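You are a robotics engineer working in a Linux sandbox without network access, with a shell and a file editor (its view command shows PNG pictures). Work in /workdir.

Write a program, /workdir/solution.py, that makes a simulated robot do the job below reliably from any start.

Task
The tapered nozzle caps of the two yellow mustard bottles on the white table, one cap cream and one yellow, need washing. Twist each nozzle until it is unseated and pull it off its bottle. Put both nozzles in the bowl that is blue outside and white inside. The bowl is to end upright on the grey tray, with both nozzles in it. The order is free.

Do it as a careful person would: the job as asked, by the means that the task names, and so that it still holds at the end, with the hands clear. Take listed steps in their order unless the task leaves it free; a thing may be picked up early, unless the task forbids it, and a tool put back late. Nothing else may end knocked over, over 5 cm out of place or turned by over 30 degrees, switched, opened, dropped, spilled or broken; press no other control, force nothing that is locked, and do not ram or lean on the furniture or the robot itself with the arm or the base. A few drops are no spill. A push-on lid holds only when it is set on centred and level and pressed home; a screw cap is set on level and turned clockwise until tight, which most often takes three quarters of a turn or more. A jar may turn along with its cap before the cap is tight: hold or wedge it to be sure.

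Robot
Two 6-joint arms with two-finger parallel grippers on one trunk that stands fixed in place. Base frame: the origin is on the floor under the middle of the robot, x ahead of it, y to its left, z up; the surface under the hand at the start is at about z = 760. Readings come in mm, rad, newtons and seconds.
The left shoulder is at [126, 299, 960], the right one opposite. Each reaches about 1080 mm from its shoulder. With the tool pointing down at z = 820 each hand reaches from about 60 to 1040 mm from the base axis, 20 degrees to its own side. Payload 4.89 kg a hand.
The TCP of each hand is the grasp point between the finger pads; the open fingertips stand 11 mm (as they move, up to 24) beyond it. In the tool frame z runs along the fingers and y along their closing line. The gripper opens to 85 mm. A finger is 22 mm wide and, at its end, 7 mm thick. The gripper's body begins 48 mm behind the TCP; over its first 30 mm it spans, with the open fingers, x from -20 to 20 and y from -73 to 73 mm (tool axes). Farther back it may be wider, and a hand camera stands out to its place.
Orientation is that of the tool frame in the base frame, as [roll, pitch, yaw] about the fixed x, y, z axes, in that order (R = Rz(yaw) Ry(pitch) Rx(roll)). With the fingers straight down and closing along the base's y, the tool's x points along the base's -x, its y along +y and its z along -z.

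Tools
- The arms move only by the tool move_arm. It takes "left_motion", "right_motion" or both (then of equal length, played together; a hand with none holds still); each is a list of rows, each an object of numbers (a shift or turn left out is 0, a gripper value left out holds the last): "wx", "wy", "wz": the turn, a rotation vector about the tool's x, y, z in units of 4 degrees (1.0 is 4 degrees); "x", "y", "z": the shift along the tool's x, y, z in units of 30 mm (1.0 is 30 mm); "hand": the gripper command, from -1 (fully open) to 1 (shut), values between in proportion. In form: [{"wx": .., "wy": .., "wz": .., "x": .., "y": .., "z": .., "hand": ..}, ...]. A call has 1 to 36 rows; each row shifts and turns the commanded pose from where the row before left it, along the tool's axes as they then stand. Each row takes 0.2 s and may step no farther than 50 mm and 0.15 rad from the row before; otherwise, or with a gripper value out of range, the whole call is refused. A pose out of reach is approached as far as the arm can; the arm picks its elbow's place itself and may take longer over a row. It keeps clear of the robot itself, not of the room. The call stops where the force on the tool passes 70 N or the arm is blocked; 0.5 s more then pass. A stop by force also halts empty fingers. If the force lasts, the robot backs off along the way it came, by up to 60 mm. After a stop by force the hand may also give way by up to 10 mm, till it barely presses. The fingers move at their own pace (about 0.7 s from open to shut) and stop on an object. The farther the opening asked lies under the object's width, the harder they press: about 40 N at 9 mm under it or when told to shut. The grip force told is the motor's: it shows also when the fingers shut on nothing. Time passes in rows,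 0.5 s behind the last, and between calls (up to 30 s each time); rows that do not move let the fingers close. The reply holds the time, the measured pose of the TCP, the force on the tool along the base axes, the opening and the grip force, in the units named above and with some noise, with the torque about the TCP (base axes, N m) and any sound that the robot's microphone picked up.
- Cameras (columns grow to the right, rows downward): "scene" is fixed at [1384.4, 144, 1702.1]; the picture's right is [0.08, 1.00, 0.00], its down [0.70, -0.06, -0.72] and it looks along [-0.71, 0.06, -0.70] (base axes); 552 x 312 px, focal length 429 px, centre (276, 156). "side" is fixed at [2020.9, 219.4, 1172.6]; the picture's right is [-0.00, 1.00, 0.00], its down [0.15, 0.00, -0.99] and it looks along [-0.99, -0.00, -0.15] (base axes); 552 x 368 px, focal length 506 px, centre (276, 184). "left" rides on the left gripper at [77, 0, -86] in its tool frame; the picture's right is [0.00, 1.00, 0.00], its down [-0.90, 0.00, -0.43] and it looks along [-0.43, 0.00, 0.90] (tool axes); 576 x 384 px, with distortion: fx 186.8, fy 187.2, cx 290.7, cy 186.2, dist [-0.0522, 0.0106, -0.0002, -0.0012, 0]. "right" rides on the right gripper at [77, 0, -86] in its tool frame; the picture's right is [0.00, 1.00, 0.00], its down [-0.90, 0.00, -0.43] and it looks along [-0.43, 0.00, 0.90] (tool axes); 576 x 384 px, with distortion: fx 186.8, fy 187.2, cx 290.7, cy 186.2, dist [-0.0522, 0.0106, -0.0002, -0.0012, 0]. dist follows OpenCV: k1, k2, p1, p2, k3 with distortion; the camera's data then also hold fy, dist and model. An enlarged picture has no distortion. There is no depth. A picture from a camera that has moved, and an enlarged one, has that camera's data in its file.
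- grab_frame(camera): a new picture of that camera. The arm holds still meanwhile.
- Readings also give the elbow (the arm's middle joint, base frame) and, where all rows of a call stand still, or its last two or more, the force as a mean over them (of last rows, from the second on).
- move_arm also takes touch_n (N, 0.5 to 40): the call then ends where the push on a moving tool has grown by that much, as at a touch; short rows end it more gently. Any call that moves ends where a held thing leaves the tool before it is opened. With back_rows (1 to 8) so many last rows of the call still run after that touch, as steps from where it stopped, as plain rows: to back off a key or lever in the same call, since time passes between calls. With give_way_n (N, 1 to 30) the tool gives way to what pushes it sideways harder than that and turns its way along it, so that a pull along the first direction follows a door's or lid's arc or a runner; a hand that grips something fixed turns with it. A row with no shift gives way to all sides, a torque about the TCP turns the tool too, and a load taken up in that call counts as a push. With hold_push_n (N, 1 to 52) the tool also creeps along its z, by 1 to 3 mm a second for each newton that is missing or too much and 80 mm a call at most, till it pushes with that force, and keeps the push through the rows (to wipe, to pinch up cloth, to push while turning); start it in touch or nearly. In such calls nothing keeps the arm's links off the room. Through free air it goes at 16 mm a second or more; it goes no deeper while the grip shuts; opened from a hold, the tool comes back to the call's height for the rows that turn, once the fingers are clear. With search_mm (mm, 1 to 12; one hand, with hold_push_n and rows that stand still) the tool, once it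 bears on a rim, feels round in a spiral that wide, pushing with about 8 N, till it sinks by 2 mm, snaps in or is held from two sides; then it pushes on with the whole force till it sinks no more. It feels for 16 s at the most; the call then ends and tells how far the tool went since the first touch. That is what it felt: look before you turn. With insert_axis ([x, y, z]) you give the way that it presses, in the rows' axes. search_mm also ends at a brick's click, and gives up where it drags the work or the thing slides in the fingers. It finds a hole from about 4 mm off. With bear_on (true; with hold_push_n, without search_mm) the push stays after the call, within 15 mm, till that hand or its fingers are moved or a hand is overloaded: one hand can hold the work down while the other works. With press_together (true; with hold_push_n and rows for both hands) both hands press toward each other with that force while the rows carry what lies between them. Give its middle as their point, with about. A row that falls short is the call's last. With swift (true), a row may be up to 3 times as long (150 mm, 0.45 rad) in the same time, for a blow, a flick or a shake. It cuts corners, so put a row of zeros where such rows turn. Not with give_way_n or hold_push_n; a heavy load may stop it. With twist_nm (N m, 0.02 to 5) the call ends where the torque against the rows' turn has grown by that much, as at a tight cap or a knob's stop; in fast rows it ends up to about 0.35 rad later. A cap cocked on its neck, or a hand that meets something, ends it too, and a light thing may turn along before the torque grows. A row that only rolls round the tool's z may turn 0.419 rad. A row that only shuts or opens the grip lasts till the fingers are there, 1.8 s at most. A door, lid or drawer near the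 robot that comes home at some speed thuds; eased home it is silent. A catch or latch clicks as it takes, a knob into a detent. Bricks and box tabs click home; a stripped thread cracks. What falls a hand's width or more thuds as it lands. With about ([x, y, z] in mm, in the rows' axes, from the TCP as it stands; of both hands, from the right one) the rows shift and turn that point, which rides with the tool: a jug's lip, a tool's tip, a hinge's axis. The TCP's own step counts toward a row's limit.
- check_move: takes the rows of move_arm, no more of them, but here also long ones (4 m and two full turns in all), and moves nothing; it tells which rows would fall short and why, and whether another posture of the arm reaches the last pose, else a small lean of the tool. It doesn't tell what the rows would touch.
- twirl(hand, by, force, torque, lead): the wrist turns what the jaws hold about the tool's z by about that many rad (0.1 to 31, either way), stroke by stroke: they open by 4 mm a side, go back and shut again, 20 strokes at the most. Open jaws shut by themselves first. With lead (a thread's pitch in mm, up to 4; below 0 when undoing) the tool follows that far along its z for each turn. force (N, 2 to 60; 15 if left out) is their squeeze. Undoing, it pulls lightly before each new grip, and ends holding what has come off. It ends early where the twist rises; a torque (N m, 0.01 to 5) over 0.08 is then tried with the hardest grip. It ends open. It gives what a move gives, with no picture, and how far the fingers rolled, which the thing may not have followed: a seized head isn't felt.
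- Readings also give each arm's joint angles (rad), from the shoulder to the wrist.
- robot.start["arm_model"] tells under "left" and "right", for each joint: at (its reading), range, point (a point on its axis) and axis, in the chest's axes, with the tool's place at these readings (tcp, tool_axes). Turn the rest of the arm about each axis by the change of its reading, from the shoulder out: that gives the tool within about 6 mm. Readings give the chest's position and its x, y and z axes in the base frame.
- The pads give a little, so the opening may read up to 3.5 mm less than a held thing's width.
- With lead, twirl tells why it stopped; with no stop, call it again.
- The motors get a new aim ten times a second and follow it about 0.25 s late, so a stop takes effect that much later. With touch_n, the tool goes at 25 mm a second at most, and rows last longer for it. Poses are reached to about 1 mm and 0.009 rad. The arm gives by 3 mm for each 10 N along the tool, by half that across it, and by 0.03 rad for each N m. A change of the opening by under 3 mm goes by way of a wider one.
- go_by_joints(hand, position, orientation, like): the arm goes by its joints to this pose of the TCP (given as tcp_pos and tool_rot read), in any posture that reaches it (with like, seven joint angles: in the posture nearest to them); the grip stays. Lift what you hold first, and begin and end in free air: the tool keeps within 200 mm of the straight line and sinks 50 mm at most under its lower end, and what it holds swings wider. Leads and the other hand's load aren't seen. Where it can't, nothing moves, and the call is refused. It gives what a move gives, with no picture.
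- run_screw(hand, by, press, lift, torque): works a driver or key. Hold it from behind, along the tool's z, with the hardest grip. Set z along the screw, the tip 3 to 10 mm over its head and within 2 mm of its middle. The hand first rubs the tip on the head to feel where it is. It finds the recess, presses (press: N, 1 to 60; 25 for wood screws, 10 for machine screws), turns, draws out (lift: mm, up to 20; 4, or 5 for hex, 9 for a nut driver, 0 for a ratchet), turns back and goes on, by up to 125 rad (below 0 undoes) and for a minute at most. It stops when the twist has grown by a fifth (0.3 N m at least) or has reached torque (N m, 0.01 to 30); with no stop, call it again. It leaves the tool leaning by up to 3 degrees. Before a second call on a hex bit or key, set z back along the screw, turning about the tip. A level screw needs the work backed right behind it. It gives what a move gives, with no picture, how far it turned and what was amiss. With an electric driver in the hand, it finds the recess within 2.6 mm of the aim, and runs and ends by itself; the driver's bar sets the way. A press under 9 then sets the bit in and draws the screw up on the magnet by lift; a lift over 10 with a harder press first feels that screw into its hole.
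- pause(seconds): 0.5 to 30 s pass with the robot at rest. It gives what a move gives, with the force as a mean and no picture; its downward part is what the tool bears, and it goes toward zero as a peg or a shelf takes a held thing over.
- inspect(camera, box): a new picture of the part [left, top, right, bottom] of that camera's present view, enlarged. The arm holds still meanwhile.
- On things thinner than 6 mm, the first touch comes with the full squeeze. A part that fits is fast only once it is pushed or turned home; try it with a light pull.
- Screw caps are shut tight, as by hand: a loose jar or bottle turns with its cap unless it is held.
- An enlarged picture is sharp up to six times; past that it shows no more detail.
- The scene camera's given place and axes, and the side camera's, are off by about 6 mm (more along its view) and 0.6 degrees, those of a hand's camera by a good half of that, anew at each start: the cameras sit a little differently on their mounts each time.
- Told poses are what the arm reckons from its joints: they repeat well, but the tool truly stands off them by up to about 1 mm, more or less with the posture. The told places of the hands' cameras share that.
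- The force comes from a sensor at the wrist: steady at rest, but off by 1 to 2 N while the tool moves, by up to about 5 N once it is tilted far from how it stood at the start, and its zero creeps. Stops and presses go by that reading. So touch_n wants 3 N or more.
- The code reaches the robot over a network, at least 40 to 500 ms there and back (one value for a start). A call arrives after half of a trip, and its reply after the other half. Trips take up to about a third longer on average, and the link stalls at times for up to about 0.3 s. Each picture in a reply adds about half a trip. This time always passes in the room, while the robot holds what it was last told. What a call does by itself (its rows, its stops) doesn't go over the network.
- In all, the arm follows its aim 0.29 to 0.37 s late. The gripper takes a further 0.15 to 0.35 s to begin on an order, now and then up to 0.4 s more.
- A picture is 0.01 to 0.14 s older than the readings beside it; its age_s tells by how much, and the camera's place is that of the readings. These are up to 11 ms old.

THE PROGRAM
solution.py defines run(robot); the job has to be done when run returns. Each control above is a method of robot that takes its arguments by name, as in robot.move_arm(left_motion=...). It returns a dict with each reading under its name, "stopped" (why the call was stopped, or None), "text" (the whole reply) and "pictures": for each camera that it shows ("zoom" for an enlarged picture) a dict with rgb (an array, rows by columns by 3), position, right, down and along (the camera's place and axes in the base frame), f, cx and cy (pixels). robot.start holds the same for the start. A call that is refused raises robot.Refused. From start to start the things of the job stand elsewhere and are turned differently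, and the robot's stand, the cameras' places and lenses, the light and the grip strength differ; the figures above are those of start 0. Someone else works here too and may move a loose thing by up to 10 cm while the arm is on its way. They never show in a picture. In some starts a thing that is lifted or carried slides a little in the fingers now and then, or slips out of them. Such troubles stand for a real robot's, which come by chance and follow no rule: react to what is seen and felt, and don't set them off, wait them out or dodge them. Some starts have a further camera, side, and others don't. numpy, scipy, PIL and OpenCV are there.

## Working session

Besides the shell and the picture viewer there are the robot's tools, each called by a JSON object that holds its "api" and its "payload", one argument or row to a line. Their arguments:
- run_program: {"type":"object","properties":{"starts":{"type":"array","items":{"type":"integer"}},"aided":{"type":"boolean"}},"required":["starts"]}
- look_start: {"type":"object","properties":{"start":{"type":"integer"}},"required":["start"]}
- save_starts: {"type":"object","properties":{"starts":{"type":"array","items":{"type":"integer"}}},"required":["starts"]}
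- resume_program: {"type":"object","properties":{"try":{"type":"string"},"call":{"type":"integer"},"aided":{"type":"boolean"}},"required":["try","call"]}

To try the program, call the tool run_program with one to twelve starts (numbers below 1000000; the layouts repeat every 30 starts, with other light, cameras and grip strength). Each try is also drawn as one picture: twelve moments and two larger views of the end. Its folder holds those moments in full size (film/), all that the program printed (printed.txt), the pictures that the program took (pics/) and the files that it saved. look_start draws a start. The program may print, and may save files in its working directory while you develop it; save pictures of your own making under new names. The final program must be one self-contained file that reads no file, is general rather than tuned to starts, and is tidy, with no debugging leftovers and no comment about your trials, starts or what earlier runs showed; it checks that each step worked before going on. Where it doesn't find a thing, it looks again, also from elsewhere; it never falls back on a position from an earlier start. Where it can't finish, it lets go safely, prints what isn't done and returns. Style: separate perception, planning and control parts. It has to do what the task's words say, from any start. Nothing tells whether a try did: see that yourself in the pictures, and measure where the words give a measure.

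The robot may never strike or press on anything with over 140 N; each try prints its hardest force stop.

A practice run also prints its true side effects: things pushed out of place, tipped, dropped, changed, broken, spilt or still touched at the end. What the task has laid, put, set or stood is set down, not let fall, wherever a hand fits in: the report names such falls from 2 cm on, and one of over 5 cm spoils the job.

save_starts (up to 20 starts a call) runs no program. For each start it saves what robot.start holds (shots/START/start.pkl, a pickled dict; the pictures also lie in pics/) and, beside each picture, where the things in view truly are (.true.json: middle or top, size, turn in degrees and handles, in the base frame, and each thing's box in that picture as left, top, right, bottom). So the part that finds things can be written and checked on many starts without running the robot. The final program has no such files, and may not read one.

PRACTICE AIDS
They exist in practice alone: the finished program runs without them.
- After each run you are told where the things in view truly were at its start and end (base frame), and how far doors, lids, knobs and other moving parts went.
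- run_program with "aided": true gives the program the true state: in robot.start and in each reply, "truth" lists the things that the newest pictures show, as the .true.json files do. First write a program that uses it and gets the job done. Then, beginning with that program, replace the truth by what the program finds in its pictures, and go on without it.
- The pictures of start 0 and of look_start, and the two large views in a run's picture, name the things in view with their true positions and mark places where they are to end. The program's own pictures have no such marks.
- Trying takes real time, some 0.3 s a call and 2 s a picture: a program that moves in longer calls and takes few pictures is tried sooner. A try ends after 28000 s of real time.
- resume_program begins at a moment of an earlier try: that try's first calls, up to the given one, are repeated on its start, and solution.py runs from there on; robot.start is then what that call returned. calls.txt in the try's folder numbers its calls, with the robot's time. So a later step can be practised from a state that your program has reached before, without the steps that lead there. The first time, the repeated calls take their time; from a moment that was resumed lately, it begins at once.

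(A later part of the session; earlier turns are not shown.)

```bash
cd /workdir; cat dev/src/a_geometry.py dev/src/b_things.py dev/src/e_control.py dev/src/z_debug.py
```

```text
import collections
import functools
import math
from dataclasses import dataclass, replace
from itertools import chain, islice

import cv2
import numpy as np
from scipy.optimize import least_squares
from scipy.spatial.transform import Rotation

# ======================================================================================
# Geometry
# ======================================================================================

UP = np.array([0.0, 0.0, 1.0])
rad = math.radians


def norm(v):
    return float(np.linalg.norm(v))


def wrap(angle, period=2 * math.pi):
    return (angle + period / 2) % period - period / 2


def heading(angle):
    return np.array([math.cos(angle), math.sin(angle), 0.0])


def bearing(v):
    return math.atan2(v[1], v[0])


def at_height(p, z):
    return np.array([p[0], p[1], z], float)


def flat_distance(p, q):
    return math.hypot(p[0] - q[0], p[1] - q[1])


def rot_x(a):
    c, s = math.cos(a), math.sin(a)
    return np.array([[1, 0, 0], [0, c, -s], [0, s, c]])


def rot_y(a):
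    c, s = math.cos(a), math.sin(a)
    return np.array([[c, 0, s], [0, 1, 0], [-s, 0, c]])


def rot_z(a):
    c, s = math.cos(a), math.sin(a)
    return np.array([[c, -s, 0], [s, c, 0], [0, 0, 1]])


def from_rotvec(v):
    return cv2.Rodrigues(np.asarray(v, float))[0]


def to_rotvec(matrix):
    return Rotation.from_matrix(matrix).as_rotvec()


def tool_axes(azimuth, pitch=math.pi / 2):
    """Tool pointing `pitch` below the horizontal toward `azimuth`, closing level, camera underneath."""
    return rot_z(azimuth) @ rot_y(math.pi / 2 + pitch)


@dataclass(frozen=True, eq=False)
class Pose:
    p: np.ndarray
    axes: np.ndarray

    def shifted(self, by):
        return Pose(self.p + by, self.axes)

    def backed(self, distance):
        return self.shifted(-distance * self.axes[:, 2])

    def gap(self, other):
        """Distance and angle to another pose."""
        return norm(other.p - self.p), norm(to_rotvec(self.axes.T @ other.axes))

    def toward(self, other, share):
        turn = to_rotvec(self.axes.T @ other.axes)
        return Pose(self.p + share * (other.p - self.p), self.axes @ from_rotvec(share * turn))

    def line_to(self, other, step, turn):
        """Evenly spaced poses on the straight way to `other`, without this one."""
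        distance, angle = self.gap(other)
        n = max(1, math.ceil(distance / step), math.ceil(angle / turn))
        return [self.toward(other, (i + 1) / n) for i in range(n)]


# ======================================================================================
# The things of the job (mm)
# ======================================================================================

TABLE_Z = 761.0
TABLE_AREA = ((250.0, 1250.0), (-750.0, 1000.0))    # where things are looked for

# Bottle: a rounded-rectangle section whose half width and half thickness vary with height.
BOTTLE_LEVELS = [0, 4, 12, 35, 60, 85, 105, 120, 132, 141, 148, 151]
BOTTLE_HALF_WIDTH = [41, 45, 45.7, 44.2, 41, 43.6, 45.4, 43.8, 38.6, 27.6, 16.1, 14]
BOTTLE_HALF_THICKNESS = [23, 26.1, 26.5, 26, 24.1, 25.8, 26.8, 25.9, 23.5, 18.4, 15, 14]
BOTTLE_SQUARENESS = 2.75
BOTTLE_HEIGHT = 160.0
BOTTLE_THICKNESS = 54.0

# Cap: a ribbed collar under a tapered nozzle.
CAP_LEVELS = [0, 11, 11.5, 15, 16, 21, 35]
CAP_RADII = [18.5, 18.5, 15, 12.6, 10.7, 10, 3.3]
CAP_HEIGHT = 34.5
CAP_WIDTH = 37.0
CAP_SEAT = 151.0                # the collar's lower edge above the bottle's foot
THREAD_PITCH = 3.3
# How a loose cap can rest, as (slope of its axis, height of its base): upright, on its collar, on collar and tip.
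CAP_RESTS = ((rad(90), 0.0), (0.0, 18.5), (rad(-32), 21.5))

BOWL_RADIUS = 74.0
BOWL_HEIGHT = 68.0
BOWL_FLOOR = 8.0

TRAY_HALF = (180.0, 135.0)
TRAY_CORNER = 45.0
TRAY_RIM = 22.0
TRAY_FLOOR = 7.0


@dataclass(frozen=True, eq=False)
class Bottle:
    foot: np.ndarray
    yaw: float                  # direction of its width
    capped: bool = True


@dataclass(frozen=True, eq=False)
class Cap:
    base: np.ndarray            # middle of the collar's open end
    axis: np.ndarray            # toward the nozzle's tip
    floor: float                # height of what it lies on


@dataclass(frozen=True, eq=False)
class Tray:
    middle: np.ndarray
    yaw: float                  # direction of its length

    def inset(self, point):
        """How far inside the tray's outline a point lies; negative outside."""
        local = np.abs((np.asarray(point) - self.middle) @ rot_z(self.yaw))[..., :2]
        over = local - np.array(TRAY_HALF) + TRAY_CORNER
        return TRAY_CORNER - np.linalg.norm(np.maximum(over, 0), axis=-1) - np.minimum(over.max(axis=-1), 0)


def cap_distance(height, radius):
    """Rough signed distance to the cap, from cylinder coordinates about its base."""
    side = radius - np.interp(height, CAP_LEVELS, CAP_RADII)
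    return np.maximum(side, np.maximum(-height, height - CAP_HEIGHT))


def bottle_distance(points, capped):
    """Rough signed distance to the bottle, from points in its own frame."""
    u, v, z = np.abs(points[..., 0]) + 1e-6, np.abs(points[..., 1]) + 1e-6, points[..., 2]
    n = BOTTLE_SQUARENESS
    reach = ((u / np.interp(z, BOTTLE_LEVELS, BOTTLE_HALF_WIDTH)) ** n
             + (v / np.interp(z, BOTTLE_LEVELS, BOTTLE_HALF_THICKNESS)) ** n) ** (1 / n)
    radius = np.hypot(u, v)
    body = np.maximum(radius * (1 - 1 / reach), np.maximum(-z, z - BOTTLE_HEIGHT))
    return np.minimum(body, cap_distance(z - CAP_SEAT, radius)) if capped else body


def over_table(point):
    (x0, x1), (y0, y1) = TABLE_AREA
    return (point[..., 0] > x0) & (point[..., 0] < x1) & (point[..., 1] > y0) & (point[..., 1] < y1)


# ======================================================================================
# Control: the robot's calls
# ======================================================================================

ROWS_PER_CALL = 36
MM_PER_UNIT, RAD_PER_UNIT = 30.0, rad(4)
ROW_SHIFT, ROW_TURN, ROW_ROLL = 48.0, 0.148, 0.41


class Setback(Exception):
    """A step did not work out as planned; it may be tried again after a new look."""


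class Hands:
    """Moves the hands through poses in the base frame, and takes pictures."""

    def __init__(self, robot):
        self.robot = robot
        self.state = robot.start
        self.aim = {side: self.pose(side) for side in OTHER}

    def _call(self, tool, **arguments):
        reply = getattr(self.robot, tool)(**arguments)
        if "left_tcp_pos" in reply:
            self.state = reply
        return reply

    def pose(self, side):
        axes = Rotation.from_euler("xyz", self.state[f"{side}_tool_rot"]).as_matrix()
        return Pose(np.array(self.state[f"{side}_tcp_pos"], float), axes)

    def joints(self, side):
        return np.delete(self.state[f"{side}_joint angles"], 2)

    def opening(self, side):
        return self.state[f"{side}_width"]

    def grips(self, side, least=0.8, most=FULL_OPENING):
        """Whether the fingers press on something of such a width."""
        return least <= self.opening(side) <= most and self.state[f"{side}_grasp_force"] > 10

    def force(self, side):
        return np.array(self.state[f"{side}_force"], float)

    def load(self, side):
        """The mean force on the resting tool."""
        reply = self._call("pause", seconds=0.5)
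        return np.array(reply.get(f"{side}_mean force", reply[f"{side}_force"]), float)

    def picture(self, camera):
        return Picture(self._call("grab_frame", camera=camera)["pictures"][camera])

    @staticmethod
    def _rows(start, poses):
        rows = []
        for before, after in zip([start] + poses, poses):
            shift = before.axes.T @ (after.p - before.p) / MM_PER_UNIT
            turn = to_rotvec(before.axes.T @ after.axes) / RAD_PER_UNIT
            rows.append(dict(zip(("x", "y", "z", "wx", "wy", "wz"), np.round([*shift, *turn], 6).tolist())))
        return rows

    def reaches(self, side, poses):
        """Whether the robot, by its own check, can follow these poses."""
        sample = poses[::-1][::math.ceil(len(poses) / ROWS_PER_CALL)][::-1]
        try:
            reply = self._call("check_move", **{f"{side}_motion": self._rows(self.aim[side], sample)})
        except self.robot.Refused:
            return True
        return f"{side} hand would fall short" not in reply

    def follow(self, side, poses, **options):
        """Go through poses; returns why the robot stopped early, or None."""
        path = []
        for pose in poses:
            path += (path[-1] if path else self.aim[side]).line_to(pose, ROW_SHIFT, ROW_TURN)
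        for first in range(0, len(path), ROWS_PER_CALL):
            part = path[first:first + ROWS_PER_CALL]
            stop = self._call("move_arm", **{f"{side}_motion": self._rows(self.aim[side], part)}, **options)["stopped"]
            distance, angle = self.pose(side).gap(part[-1])
            if stop or distance > 12 or angle > 0.08:
                self.aim[side] = self._nearest([self.aim[side]] + part, self.pose(side))
                return stop or "the hand fell short"
            self.aim[side] = part[-1]
        return None

    @staticmethod
    def _nearest(path, pose):
        """Where on a path a stopped hand is taken to be; where it is measured, if that is well off the path."""
        fine = [p for before, after in zip(path, path[1:]) for p in before.line_to(after, 0.7, 0.02)]
        nearest = min(fine + path[:1], key=lambda p: np.dot(p.gap(pose), (1, 100)))
        distance, angle = nearest.gap(pose)
        return nearest if distance < 3 and angle < 0.03 else pose

    def go(self, side, poses, **options):
        """Go through poses, expecting to meet nothing."""
        stop = self.follow(side, poses, **options)
        if stop:
            raise Setback(f"the {side} hand was stopped: {stop}")

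    def line(self, side, goal, step):
        return self.aim[side].line_to(goal, step, ROW_TURN)

    def shift(self, side, by, step):
        return self.line(side, self.aim[side].shifted(by), step)

    def correct(self, side):
        """Take up what the free hand is off its aim."""
        goal = self.aim[side]
        distance, angle = self.pose(side).gap(goal)
        if distance > 2 or angle > 0.02:
            self.aim[side] = self.pose(side)
            self.go(side, [goal])

    def roll(self, side, angle):
        """Turn quickly about the tool's own axis."""
        count = math.ceil(abs(angle) / ROW_ROLL)
        stop = self._call("move_arm", **{f"{side}_motion": [{"wz": angle / count / RAD_PER_UNIT}] * count})["stopped"]
        self.aim[side] = Pose(self.aim[side].p, self.aim[side].axes @ rot_z(angle))
        if stop or self.pose(side).gap(self.aim[side])[1] > 0.1:
            self.aim[side] = self.pose(side)
            raise Setback(f"the {side} wrist did not turn: {stop}")

    def set_opening(self, side, width):
        """Open the fingers to a width; to 0, they grip."""
        if width == 0 or abs(self.opening(side) - width) > 3:
            self._call("move_arm", **{f"{side}_motion": [{"hand": 1 - 2 * width / FULL_OPENING}]})

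    def set_down(self, side, expected, gently=16.0, spare=12.0):
        """Lower the hand until its load touches, about `expected` further down; returns how far it went."""
        top = self.pose(side).p[2]
        stop = self.follow(side, self.shift(side, -(expected - gently) * UP, 5), touch_n=4) if expected > gently + 3 else None
        if not stop:
            self.follow(side, self.shift(side, -(expected + spare - top + self.aim[side].p[2]) * UP, 2), touch_n=3.5)
        return top - self.pose(side).p[2]


# ---- development logging (not part of the final program)
import sys as _sys
np.set_printoptions(precision=1, suppress=True, linewidth=200)
_call0 = Hands._call
_logf = open('log.txt', 'w', buffering=1)
_print0 = print
def _log(*a): _print0(*a, file=_logf)
import traceback as _tb
def print(*a):
    e = _sys.exc_info()[1]
    if e is not None and not isinstance(e, Setback): _print0(_tb.format_exc())
    _log('>>>', *a); _print0(f'[#{_n[0]}]', *a)
_n = [0, None]
def _dbg(self, tool, **a):
    r = _call0(self, tool, **a); _n[0] += 1
    f = _sys._getframe(1); names = []
    while f:
        if isinstance(f.f_locals.get('self'), Job) and f.f_code.co_name not in ('run', 'attempt', '<genexpr>'): names.append(f.f_code.co_name)
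        f = f.f_back
    side = 'left' if 'left_motion' in a else 'right' if 'right_motion' in a else None
    line = f"#{_n[0]} {r.get('clock', '')} {'<'.join(names[:2])} {tool}"
    if tool == 'check_move':
        if len(r['text']) > 60: _log(line, r['text'][:300])
    elif side:
        rows = a[side + '_motion']
        _log(line, side[0].upper(), len(rows), rows[0].get('hand', ''), r[side + '_tcp_pos'], 'F', r[side + '_force'], 'T', r[side + '_torque'], 'w', r[side + '_width'], r[side + '_grasp_force'], ('STOP ' + r['stopped'].replace('the force on the tool changed by as much as was asked', 'TOUCH').split('; the commanded pose')[0][:250]) if r['stopped'] else '',
              *[l for l in r['text'].split('\n') if not l.startswith(('left', 'right', 'chest', 'clock', 'stopped'))])
    else:
        _log(line, a, *([r.get('right_mean force'), r.get('left_mean force')] if tool == 'pause' else []))
    if r.get('truth'):
        t = [(x['name'][:6], [int(v) for v in x['centre']], int(x.get('yaw', 999)), x.get('tilt')) for x in r['truth'] if 'centre' in x and x['name'][:4] in ('hone', 'must', 'nozz', 'cere', 'obje')]
        new = [x for x in t if x not in (_n[1] or [])]
        if new: _log('      truth', *new)
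        _n[1] = t + [x for x in (_n[1] or []) if x[0] not in [y[0] for y in t]]
    return r
Hands._call = _dbg
def _setattr(self, k, v):
    old = self.__dict__.get(k); self.__dict__[k] = v
    if k == 'layout' and old is not None:
        for i, b in enumerate(v.bottles):
            if i >= len(old.bottles) or b is not old.bottles[i]: _log('      est bottle', i, b.foot[:2], round(math.degrees(wrap(b.yaw)), 1), b.capped)
        if v.bowl is not old.bowl: _log('      est bowl', v.bowl)
        if v.tray is not old.tray: _log('      est tray', v.tray.middle[:2], round(math.degrees(v.tray.yaw)))
Job.__setattr__ = _setattr
_review = Job.review_bowl
def review_bowl(self):
    _review(self); _log('      caps', self.caps_in_bowl, self.bowl_on_tray)
Job.review_bowl = review_bowl
_fit_cap = fit_cap
def fit_cap(*a):
    c = _fit_cap(*a); _log('      est cap', c and (c.base + 17 * c.axis, c.axis * 10)); return c
```

```bash
cd /workdir; cat dev/src/d_planning.py
```

```text
# ======================================================================================
# Planning: arm kinematics, clearances, and the choice of grasps and paths
# ======================================================================================

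HOLDER, TWISTER = "left", "right"
OTHER = {"left": "right", "right": "left"}

UPPER_ARM, FOREARM, WRIST_OFFSET, WRIST_LINK, WRIST_TO_TCP = 425.0, 392.0, 134.0, 100.0, 242.0
TOOL_AT_ZERO = np.array([[-1.0, 0, 0], [0, 0, 1], [0, 1, 0]])
CAMERA_IN_TOOL = np.array([77.0, 0.0, -86.0])
FULL_OPENING = 85.0
LEAST_ELBOW_BEND = 0.25
STAND_FRONT, STAND_TOP = 200.0, 800.0
MARGIN = 14.0

HOLD_HEIGHT, HOLD_SHORT, HOLD_PITCH = 95.0, 10.0, rad(30)    # the grip on a bottle's body
BOTTLE_LIFT = 12.0
CAP_GRIP = 22.5                 # TCP above the collar's lower edge, with the fingertips level with that edge
CAP_HOVER = 60.0
CAP_OVER_RIM = 28.0
LOOSE_CAP_OPENING = 54.0
RIM_DEPTH, RIM_LEAN = 10.0, rad(19)     # the grip on the bowl: TCP below the rim, and the wall's slope there
RIM_APPROACH = 85.0
BOWL_LIFT = 44.0


class Arm:
    """Kinematics of one arm, elbow up. The left arm is the mirror image of the right."""

    def __init__(self, side, start):
        model = start["arm_model"][side]
        self.mirror = np.diag([1.0, 1.0 if side == "right" else -1.0, 1.0])
        self.base = np.array(start["chest position"]) + model["point"][0]
        self.low, self.high = np.delete(np.array(model["range"]), 2, axis=0).T + [[0.04], [-0.04]]
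        self.low[2] = LEAST_ELBOW_BEND

    def _chain(self, q):
        """Elbow and first wrist point in the arm's plane, wrist centre, the plane's axes and the tool's."""
        plane = self.mirror @ rot_z(q[0])
        wrist_tilt = rot_y(q[1] + q[2] - q[3])
        elbow = self.base + plane @ rot_y(q[1])[:, 2] * UPPER_ARM
        forearm_end = elbow + plane @ rot_y(q[1] + q[2])[:, 2] * FOREARM
        wrist = forearm_end + plane @ (wrist_tilt[:, 0] * WRIST_LINK + [0, WRIST_OFFSET, 0])
        return elbow, forearm_end, wrist, plane, plane @ wrist_tilt @ rot_x(-q[4]) @ rot_y(q[5]) @ TOOL_AT_ZERO @ self.mirror

    def pose(self, q):
        _, _, wrist, _, axes = self._chain(q)
        return Pose(wrist + WRIST_TO_TCP * axes[:, 2], axes)

    def joints(self, pose, spare=0.0):
        """Joint angles that reach a pose inside their ranges, with some to spare; or None."""
        wrist = self.mirror @ (pose.p - WRIST_TO_TCP * pose.axes[:, 2] - self.base)
        radius = math.hypot(wrist[0], wrist[1])
        if radius < WRIST_OFFSET + 60:
            return None
        q1 = bearing(wrist) - math.asin(WRIST_OFFSET / radius)
        wrist, axes = rot_z(-q1) @ wrist, rot_z(-q1) @ self.mirror @ pose.axes @ self.mirror
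        q5 = math.acos(np.clip(axes[1, 2], -1, 1))
        tilt = math.atan2(-axes[0, 2], -axes[2, 2])
        out, up = wrist[0] - WRIST_LINK * math.cos(tilt), wrist[2] + WRIST_LINK * math.sin(tilt)
        bend = (out ** 2 + up ** 2 - UPPER_ARM ** 2 - FOREARM ** 2) / (2 * UPPER_ARM * FOREARM)
        if abs(bend) > 1:
            return None
        q3 = math.acos(bend)
        q2 = math.atan2(out, up) - math.atan2(FOREARM * math.sin(q3), UPPER_ARM + FOREARM * bend)
        roll = (rot_y(tilt) @ rot_x(-q5)).T @ axes @ TOOL_AT_ZERO.T
        q = np.array([q1, q2, q3, q2 + q3 - tilt, q5, math.atan2(roll[0, 2], roll[0, 0])])
        return q if (q > self.low + spare).all() and (q < self.high - spare).all() else None

    def facing(self, point):
        """Azimuth of a downward tool at a point, with the wrist roll at its middle."""
        offset = point - self.base
        swing = math.asin(min(1.0, WRIST_OFFSET / math.hypot(offset[0], offset[1])))
        return bearing(offset) - self.mirror[1, 1] * swing

    def spheres(self, q, opening):
        """Spheres (x, y, z, radius) that cover the hand with the wrist, the forearm, and the arm's root."""
        elbow, forearm_end, wrist, plane, axes = self._chain(q)
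        half, inward = opening / 2, plane[:, 1]
        finger = np.array([[0, half + 4, 8, 12], [0, half + 5, -12, 14], [0, half + 9, -36, 19], [0, 36 + half / 3, -62, 24]])
        hand = np.vstack([finger, finger * [1, -1, 1, 1],
                          [[0, 0, -84, 36], [82, 0, -96, 21], [52, 0, -114, 14], [-42, 0, -102, 28]],
                          [[0, 0, -back, 44] for back in (122, 160, 200, 242, 275)]])
        hand[:, :3] = wrist + (hand[:, :3] + WRIST_TO_TCP * UP) @ axes.T

        def link(start, end, count, radius):
            return np.column_stack([np.linspace(start, end, count), np.full(count, radius)])

        corner = forearm_end + WRIST_OFFSET * inward
        behind = corner + 0.3 * (corner - wrist)
        hand = np.vstack([hand, link(wrist, behind, 4, 46.0)[1:]])
        forearm = np.vstack([link(forearm_end + 100 * inward, forearm_end - 20 * inward, 4, 48.0),
                             link(forearm_end, elbow, 9, 50.0), link(elbow, elbow + 150 * inward, 4, 66.0)])
        shoulder = self.base + 138 * inward
        root = np.vstack([link(elbow + 138 * inward, shoulder, 9, 56.0), link(shoulder + 15 * inward, self.base, 4, 70.0),
                          link(self.base + 20 * UP, self.base - 120 * UP, 3, 74.0)])
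        return hand, forearm, root


def sphere_gap(some, others):
    distances = np.linalg.norm(some[:, None, :3] - others[None, :, :3], axis=2)
    return float((distances - some[:, None, 3] - others[None, :, 3]).min())


def bottle_spheres(bottle):
    body = [[*(bottle.foot + side * heading(bottle.yaw) + height * UP), 30.0]
            for side in (-18, 18) for height in (10, 45, 80, 115)]
    return np.array(body + [[*(bottle.foot + 160 * UP), 25.0]])


def bowl_spheres(foot):
    rim = [[*(foot + 55 * heading(angle) + 55 * UP), 24.0] for angle in np.arange(12) * math.pi / 6]
    return np.array(rim + [[*(foot + 28 * UP), 42.0]])


@dataclass(frozen=True, eq=False)
class Layout:
    """Where the things are believed to be."""
    bottles: tuple = ()
    bowl: np.ndarray = None
    tray: Tray = None

    def with_bottle(self, index, bottle):
        return replace(self, bottles=self.bottles[:index] + (bottle,) + self.bottles[index + 1:])

    def floor(self, point):
        """Height of the surface under a point."""
        return TABLE_Z + TRAY_FLOOR * (self.tray is not None and self.tray.inset(point) > 0)

    def clearance(self, spheres, table=True):
        """Least distance from spheres to the things, and to the table and the robot's stand."""
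        def to_prism(outside, top):
            above = z - top
            return np.minimum(np.maximum(outside, above), 0) + np.hypot(np.maximum(outside, 0), np.maximum(above, 0))

        points, z = spheres[:, :3], spheres[:, 2]
        gaps = [z - TABLE_Z - TRAY_FLOOR, to_prism(points[:, 0] - STAND_FRONT, STAND_TOP)] if table else [np.full(len(z), 1e3)]
        for bottle in filter(None, self.bottles):
            local = (points - bottle.foot) @ rot_z(bottle.yaw)
            body = np.hypot(np.maximum(np.abs(local[:, 0]) - 20, 0), local[:, 1]) - 28
            gaps.append(to_prism(body, bottle.foot[2] + 142))
            gaps.append(to_prism(np.hypot(local[:, 0], local[:, 1]) - 18, bottle.foot[2] + (188 if bottle.capped else 162)))
        if self.bowl is not None:
            rim = self.bowl[2] + BOWL_HEIGHT
            outside = np.hypot(np.linalg.norm((points - self.bowl)[:, :2], axis=1), np.minimum(z - rim, 0))
            gaps.append(to_prism(outside - BOWL_RADIUS - 3, rim))
        if self.tray is not None:
            gaps.append(to_prism(np.abs(self.tray.inset(points) - 10) - 10, TABLE_Z + TRAY_RIM))
        return float((np.min(gaps, axis=0) - spheres[:, 3]).min())


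@dataclass(frozen=True)
class HoldStyle:
    """How the holding hand grips a bottle: from one end of its width, with a finger on each flat side."""
    end: float                  # the direction of that width, as the hand points
    skew: float                 # the hand's turn off that direction, for bottles at the edge of reach

    def grip(self, bottle):
        azimuth = self.end + wrap(bottle.yaw - self.end, math.pi) + self.skew
        return Pose(bottle.foot + HOLD_HEIGHT * UP - HOLD_SHORT * heading(azimuth), tool_axes(azimuth, HOLD_PITCH))


def approaches(grip):
    """Ways to a grip on a bottle, each by a pose above it and a nearer one; first down behind it, then slanting."""
    for back, swing in ((60, 0), (60, 12), (60, -12), (30, 12), (30, -12), (30, 24), (30, -24)):
        azimuth = bearing(grip.axes[:, 2]) + rad(swing)
        ready = Pose(grip.p + 135 * UP - back * heading(azimuth), tool_axes(azimuth, HOLD_PITCH))
        if not swing:
            yield ready, ready.shifted(-100 * UP)
        yield ready, ready.toward(grip, 0.4)


def riding(point, before, after):
    """Where a point of a hand's load gets to as the hand goes from one pose to another."""
    return after.p + after.axes @ before.axes.T @ (point - before.p)


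def carried(pose, start, end, turn):
    """Where a hand gets to when the point `start` of its load goes to `end`, turning about the vertical."""
    return Pose(end + rot_z(turn) @ (pose.p - start), rot_z(turn) @ pose.axes)


def carry_path(pose, stations, turn, lift, step=22.0):
    """Poses that carry a load, lifted, through stations; with the load's place and turn at each."""
    lengths = np.cumsum([0] + [flat_distance(a, b) for a, b in zip(stations, stations[1:])]) + 1e-6 * np.arange(len(stations))
    count = max(1, math.ceil(lengths[-1] / step), math.ceil(abs(turn) / 0.08))
    path = []
    for share in np.linspace(0, 1, count + 1):
        place = np.array([np.interp(share * lengths[-1], lengths, [s[k] for s in stations]) for k in (0, 1)] + [stations[0][2] + lift])
        path.append((carried(pose, stations[0], place, share * turn), place, share * turn))
    return path


def either_way(angle):
    """The short way to turn by an angle, and the long way round unless that is nearly a whole turn."""
    short = wrap(angle)
    return [short, short - math.copysign(2 * math.pi, short)] if abs(short) > rad(70) else [short]


def detours(start, end):
    """The straight way between two places, then ways that bend to either side."""
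    yield [start, end]
    if flat_distance(start, end) > 80:
        across = heading(bearing(end - start) + math.pi / 2)
        for offset in (90, -90, 180, -180):
            bend = (start + end) / 2 + offset * across
            if bend[0] > min(start[0], end[0]) - 10:
                yield [start, bend, end]


class Planner:
    """Chooses reachable poses and clear paths, given the arms' joint angles and the layout."""

    def __init__(self, start, joints_of, opening_of):
        self.arms = {side: Arm(side, start) for side in OTHER}
        self.joints_of, self.opening_of = joints_of, opening_of

    def body(self, side, q=None):
        return np.vstack(self.arms[side].spheres(self.joints_of(side) if q is None else q, self.opening_of(side)))

    def clearance(self, side, q, layout, other=None, opening=FULL_OPENING):
        """Room round an arm: to the layout, to its own root, and to the spheres `other`."""
        hand, forearm, root = self.arms[side].spheres(q, opening)
        gap = min(layout.clearance(np.vstack([hand, forearm])), sphere_gap(hand, root), sphere_gap(hand[:14], forearm[4:]))
        return gap if other is None else min(gap, sphere_gap(np.vstack([hand, forearm, root]), other) - 8)

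    def passable(self, side, poses, layout, other=None, opening=FULL_OPENING, margin=MARGIN):
        """Whether the arm can go through these nearby poses in turn, without a change of posture."""
        angles = [self.arms[side].joints(pose) for pose in poses]
        if any(q is None for q in angles) or any(np.abs(a - b).max() > 0.8 for a, b in zip(angles, angles[1:])):
            return False
        return all(self.clearance(side, q, layout, other, opening) > margin for q in angles)

    def _raised(self, side, q, by):
        arm = self.arms[side]
        pose = arm.pose(q)
        inward = -heading(bearing(pose.p - arm.base))
        options = (arm.joints(pose.shifted(by * UP + pull * inward)) for pull in (0, 30, 60, 100, 150))
        return next((raised for raised in options if raised is not None), q) if by else q

    def routes(self, side, goal, layout, step=38.0):
        """Clear paths through free air to a pose, as lists of poses; the simplest first."""
        arm, other, opening = self.arms[side], self.body(OTHER[side]), self.opening_of(side)
        first, last = self.joints_of(side), arm.joints(goal)
        if last is None:
            return
        ends = [self.clearance(side, q, layout, other, opening) for q in (first, last)]
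        if ends[1] < 4:
            return
        margin = min(MARGIN + 6, min(ends) - 2)
        rest = arm.joints(self.rest(side))
        for via_rest in (False, True):
            for rise, drop in ((0, 0), (60, 0), (0, 60), (70, 70), (140, 0), (0, 140), (150, 150), (240, 240)):
                knots = [first, self._raised(side, first, rise)] + [rest] * via_rest + [self._raised(side, last, drop), last]
                angles = []
                for a, b in zip(knots, knots[1:]):
                    probe = [arm.pose(q) for q in np.linspace(a, b, 7)]
                    distance, angle = np.max([p.gap(n) for p, n in zip(probe, probe[1:])], axis=0) * 6
                    angles += list(np.linspace(a, b, math.ceil(max(distance / step, angle / 0.13) - 1e-6) + 1)[1:])
                if all(self.clearance(side, q, layout, other, opening) > margin for q in angles):
                    yield [arm.pose(q) for q in angles[:-1]] + [goal]

    def rest(self, side):
        """A pose high up and out of the other arm's way."""
        arm = self.arms[side]
        place = arm.base + arm.mirror @ [430, -130, 170]
        return Pose(place, tool_axes(arm.facing(place)))

    def viewpoints(self, side, target, azimuth, elevation, distance):
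        """Poses that put a target in the clear part of the hand's picture, from ever more different sides."""
        for slope in (elevation, elevation - rad(15)):
            for turn in np.radians([0, 30, -30, 60, -60, 90, -90, 130, -130, 180]):
                axes = tool_axes(azimuth + turn, slope + rad(6))
                sight = math.cos(slope) * heading(azimuth + turn) - math.sin(slope) * UP
                pose = Pose(target - distance * sight - axes @ CAMERA_IN_TOOL, axes)
                q = self.arms[side].joints(pose)
                if q is not None and q[2] > 0.4:
                    yield pose

    # ---- bottles

    def approach(self, grip, others, margin=MARGIN):
        """The two poses by which the open holding hand comes to a grip on a bottle or leaves it; or None."""
        if not self.passable(HOLDER, [grip], others, margin=margin):
            return None
        for ready, poised in approaches(grip):
            way = [ready] + ready.line_to(poised, 30, 0.1) + poised.line_to(grip, 30, 0.1)
            if self.passable(HOLDER, way, others, margin=margin):
                return ready, poised
        return None

    def holds(self, layout, index):
        """Ways for the holding hand to take a bottle by its body, the squarest first."""
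        bottle, others = layout.bottles[index], layout.with_bottle(index, None)
        ends = sorted((bottle.yaw, bottle.yaw + math.pi), key=lambda end: abs(wrap(end + rad(75))))
        for skew in (0, 5, -5, 10, -10, 15, -15, 20, -20, 25, -25):
            for end in ends:
                style = HoldStyle(end, rad(skew))
                if self.arms[HOLDER].joints(style.grip(bottle), 0.06) is not None and self.approach(style.grip(bottle), others):
                    yield style

    def twist_pose(self, foot, roll, above=0.0):
        """The twisting hand over a bottle's cap, with its last joint at `roll`."""
        place = at_height(foot, TABLE_Z + CAP_SEAT + CAP_GRIP + above)
        return Pose(place, tool_axes(self.arms[TWISTER].facing(place) - roll))

    def can_twist_at(self, foot, holder_q, layout):
        """Whether the twisting hand can work on a bottle here and go on to the bowl, clear of the holding arm."""
        hand, forearm, root = self.arms[HOLDER].spheres(holder_q, BOTTLE_THICKNESS)
        holder = np.vstack([hand[13:], forearm, root])
        q = self.arms[TWISTER].joints(self.over_bowl(TWISTER, layout.bowl))
        if q is not None and sphere_gap(self.body(TWISTER, q), holder) < 45:
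            return False
        for above in (CAP_HOVER, 0.0):
            q = self.arms[TWISTER].joints(self.twist_pose(foot, 0.0, above))
            if q is None or q[2] < 0.55 or self.clearance(TWISTER, q, layout) < MARGIN:
                return False
            own_hand, own_forearm, own_root = self.arms[TWISTER].spheres(q, FULL_OPENING)
            if sphere_gap(np.vstack([own_hand[13:], own_forearm, own_root]), holder) < 45:
                return False
        return True

    def bottle_carry(self, grip, bottle, place, turn, others):
        """Poses that carry a held bottle low over the table to a place, or None."""
        for stations in detours(bottle.foot, place):
            path = carry_path(grip, stations, turn, BOTTLE_LIFT)
            loads = (bottle_spheres(Bottle(foot, bottle.yaw + angle)) for _, foot, angle in path)
            margin = min(25.0, others.clearance(bottle_spheres(bottle), False) - 2,
                         others.clearance(bottle_spheres(Bottle(place, bottle.yaw + turn)), False) - 2)
            poses = [pose for pose, _, _ in path]
            if all(others.clearance(load, False) > margin for load in loads) and \
                    self.passable(HOLDER, poses, others, opening=BOTTLE_THICKNESS):
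                return poses
        return None

    def to_bench(self, grip, bottle, others):
        """Ways to bring a held bottle to where both hands can work on it: (place, turn, poses), best first.

        With no poses, it can stay where it is.
        """
        holder = self.arms[HOLDER]
        if holder.joints(grip) is not None and self.can_twist_at(bottle.foot, holder.joints(grip), others):
            yield bottle.foot, 0.0, []
        azimuth = bearing(grip.axes[:, 2])
        turns = [0.0] + [turn for wanted in range(-150, 1, 30) for turn in either_way(rad(wanted) - azimuth)]
        places = [np.array([x, y, TABLE_Z]) for x in range(560, 860, 30) for y in range(-150, 400, 30)]
        options = [(flat_distance(place, bottle.foot) + 80 * abs(turn) + 0.5 * max(0, 640 - place[0])
                    + 40 * abs(wrap(azimuth + turn + math.pi / 2)), n, place, turn)
                   for n, (place, turn) in enumerate((p, t) for p in places for t in turns)]
        for _, _, place, turn in sorted(options):
            if flat_distance(place, self.arms[TWISTER].base) > 870:
                continue
            there = carried(grip, bottle.foot, place, turn)
            if others.tray.inset(place) < 0 and \
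                    others.clearance(bottle_spheres(Bottle(place, bottle.yaw + turn)), False) > 45 and \
                    self.passable(HOLDER, [there], others, margin=25) and \
                    self.can_twist_at(place, holder.joints(there), others):
                poses = self.bottle_carry(grip, bottle, place, turn, others)
                if poses:
                    yield place, turn, poses

    def to_home(self, grip, bottle, home, net_turn, others):
        """Ways to bring a held bottle back to where it stood: (place, turn, poses), the most exact first.

        `net_turn` is how far the bottle has been turned since it stood there.
        """
        inward = heading(bearing(self.arms[HOLDER].base - home.foot))
        options = [(abs(slant) + 0.8 * short + abs(turn), turn, short) for slant in range(-20, 21, 4)
                   for turn in either_way(rad(slant) - net_turn) for short in (0, 10, 20, 28)]
        for _, turn, short in sorted(options):
            place = home.foot + short * inward
            there = carried(grip, bottle.foot, place, turn)
            if self.approach(there, others, margin=8):
                poses = self.bottle_carry(grip, bottle, place, turn, others)
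                if poses:
                    yield place, turn, poses

    # ---- bowl

    @staticmethod
    def rim_grip(foot, angle, flip):
        """One finger inside the bowl and one outside, leaning like its wall, on the side toward `angle`."""
        lean = from_rotvec(RIM_LEAN * heading(angle + math.pi / 2))
        place = foot + (BOWL_RADIUS - 3) * heading(angle) + (BOWL_HEIGHT - RIM_DEPTH) * UP
        return Pose(place, lean @ tool_axes(angle + flip * math.pi / 2))

    def bowl_carries(self, side, grip, foot, places, layout):
        """Ways to carry the bowl, held by `grip`, to one of the places: (place, turn, poses)."""
        others = replace(layout, bowl=None)
        other_arm = self.body(OTHER[side], self.arms[OTHER[side]].joints(self.rest(OTHER[side])))
        for place in places:
            for turn in np.radians([0, 25, -25, 50, -50, 80, -80]):
                there = carried(grip, foot, place, turn)
                if not self.passable(side, [there, there.backed(RIM_APPROACH)], others, other_arm, opening=55):
                    continue
                for stations in detours(foot, place):
                    path = carry_path(grip, stations, turn, BOWL_LIFT)
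                    bottles = replace(others, tray=None)
                    margin = min(30.0, bottles.clearance(bowl_spheres(foot), False) - 3)
                    poses = [pose for pose, _, _ in path]
                    if all(bottles.clearance(bowl_spheres(p), False) > margin for _, p, _ in path) and \
                            self.passable(side, poses, others, other_arm, opening=10):
                        yield place, turn, poses
                        break

    def tray_places(self, side, tray):
        """Places on the tray for the bowl: its middle, then nearer to an arm."""
        toward = heading(bearing(self.arms[side].base - tray.middle))
        places = [tray.middle + step * toward + TRAY_FLOOR * UP for step in (0, 25, 50)]
        return [place for place in places if tray.inset(place) > BOWL_RADIUS + 22]

    def bowl_grips(self, layout):
        """Ways to take the bowl and bring it to the tray, or else half way: (side, angle, flip, relay)."""
        foot, others = layout.bowl, replace(layout, bowl=None)
        for relay in (False, True):
            for side in sorted(OTHER, key=lambda s: max(flat_distance(self.arms[s].base, p) for p in (foot, layout.tray.middle))):
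                options = []
                for angle in np.radians(np.arange(0, 360, 20)):
                    for flip in (1, -1):
                        grip = self.rim_grip(foot, angle, flip)
                        angles = [self.arms[side].joints(pose) for pose in (grip, grip.backed(RIM_APPROACH))]
                        if all(q is not None and q[2] > 0.45 for q in angles):
                            room = min(self.clearance(side, q, replace(others, tray=None), opening=55) for q in angles)
                            if room > MARGIN:
                                cost = 0.5 * abs(angles[0][5]) + 2 * max(0, 1 - angles[1][2]) - min(room, 40) / 10
                                options.append((cost, angle, flip))
                for _, angle, flip in sorted(options):
                    places = self.relay_places(layout) if relay else self.tray_places(side, layout.tray)
                    if next(self.bowl_carries(side, self.rim_grip(foot, angle, flip), foot, places, layout), None):
                        yield side, angle, flip, relay

    @staticmethod
    def relay_places(layout):
        """Free places on the table nearer to the tray, where one hand can leave the bowl for the other."""
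        places = [layout.bowl + share * at_height(layout.tray.middle - layout.bowl, 0) for share in (0.6, 0.5, 0.4, 0.3)]
        return [place for place in places if replace(layout, bowl=None).clearance(bowl_spheres(place), False) > 20]

    # ---- loose caps

    def over_bowl(self, side, place, azimuth=None):
        """A hand with a cap, a little above the rim of a bowl that stands at `place`."""
        azimuth = self.arms[side].facing(place) if azimuth is None else azimuth
        return Pose(place + (BOWL_HEIGHT + CAP_GRIP + CAP_OVER_RIM) * UP, tool_axes(azimuth))

    def cap_berth(self, side, foot, caps):
        """The pose above the bowl from which a cap goes down beside those that lie there, leaving room for the next."""
        facing = self.arms[side].facing(foot)
        if not caps:
            return self.over_bowl(side, foot - 20 * heading(facing))
        away = bearing(-caps[0]) if norm(caps[0]) > 6 else facing
        return self.over_bowl(side, foot + max(41 - norm(caps[0]), 12) * heading(away), facing + wrap(away - facing, math.pi))

    def cap_grips(self, side, cap, layout):
        """Grips across the collar of a loose cap, those with the most room first."""
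        arm, options = self.arms[side], []
        facing = arm.facing(cap.base)
        azimuths = facing + np.radians(np.arange(0, 360, 20)) if cap.axis[2] > 0.9 else bearing(cap.axis) + np.array([0, math.pi])
        for azimuth in azimuths:
            for lean in np.radians([0, 20, -20, 40, -40]):
                tips = at_height(cap.base + 6 * cap.axis, cap.floor + 4 + 11 * abs(math.sin(lean)))
                grip = Pose(tips + 11 * math.sin(lean) * heading(azimuth), tool_axes(azimuth, math.pi / 2 - lean)).backed(CAP_GRIP)
                angles = [arm.joints(grip.backed(back), 0.06) for back in (0, 35, CAP_HOVER + 10)]
                if all(q is not None for q in angles):
                    room = min(layout.clearance(np.vstack(arm.spheres(q, LOOSE_CAP_OPENING)[:2]), False) for q in angles)
                    if room > -5:
                        options.append((8 * abs(lean) + 0.5 * abs(wrap(azimuth - facing)) - min(room, 15), len(options), grip))
        return [grip for _, _, grip in sorted(options)]

    @staticmethod
    def handover_place(layout):
        """The freest of some places on the table that both hands reach."""
        places = [np.array([x, y, TABLE_Z]) for x in (520, 600, 680) for y in (60, 130, 200)]
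        return max(places, key=lambda place: layout.clearance(np.array([[*place, 0.0]]), False) * (layout.tray.inset(place) < 0))
```

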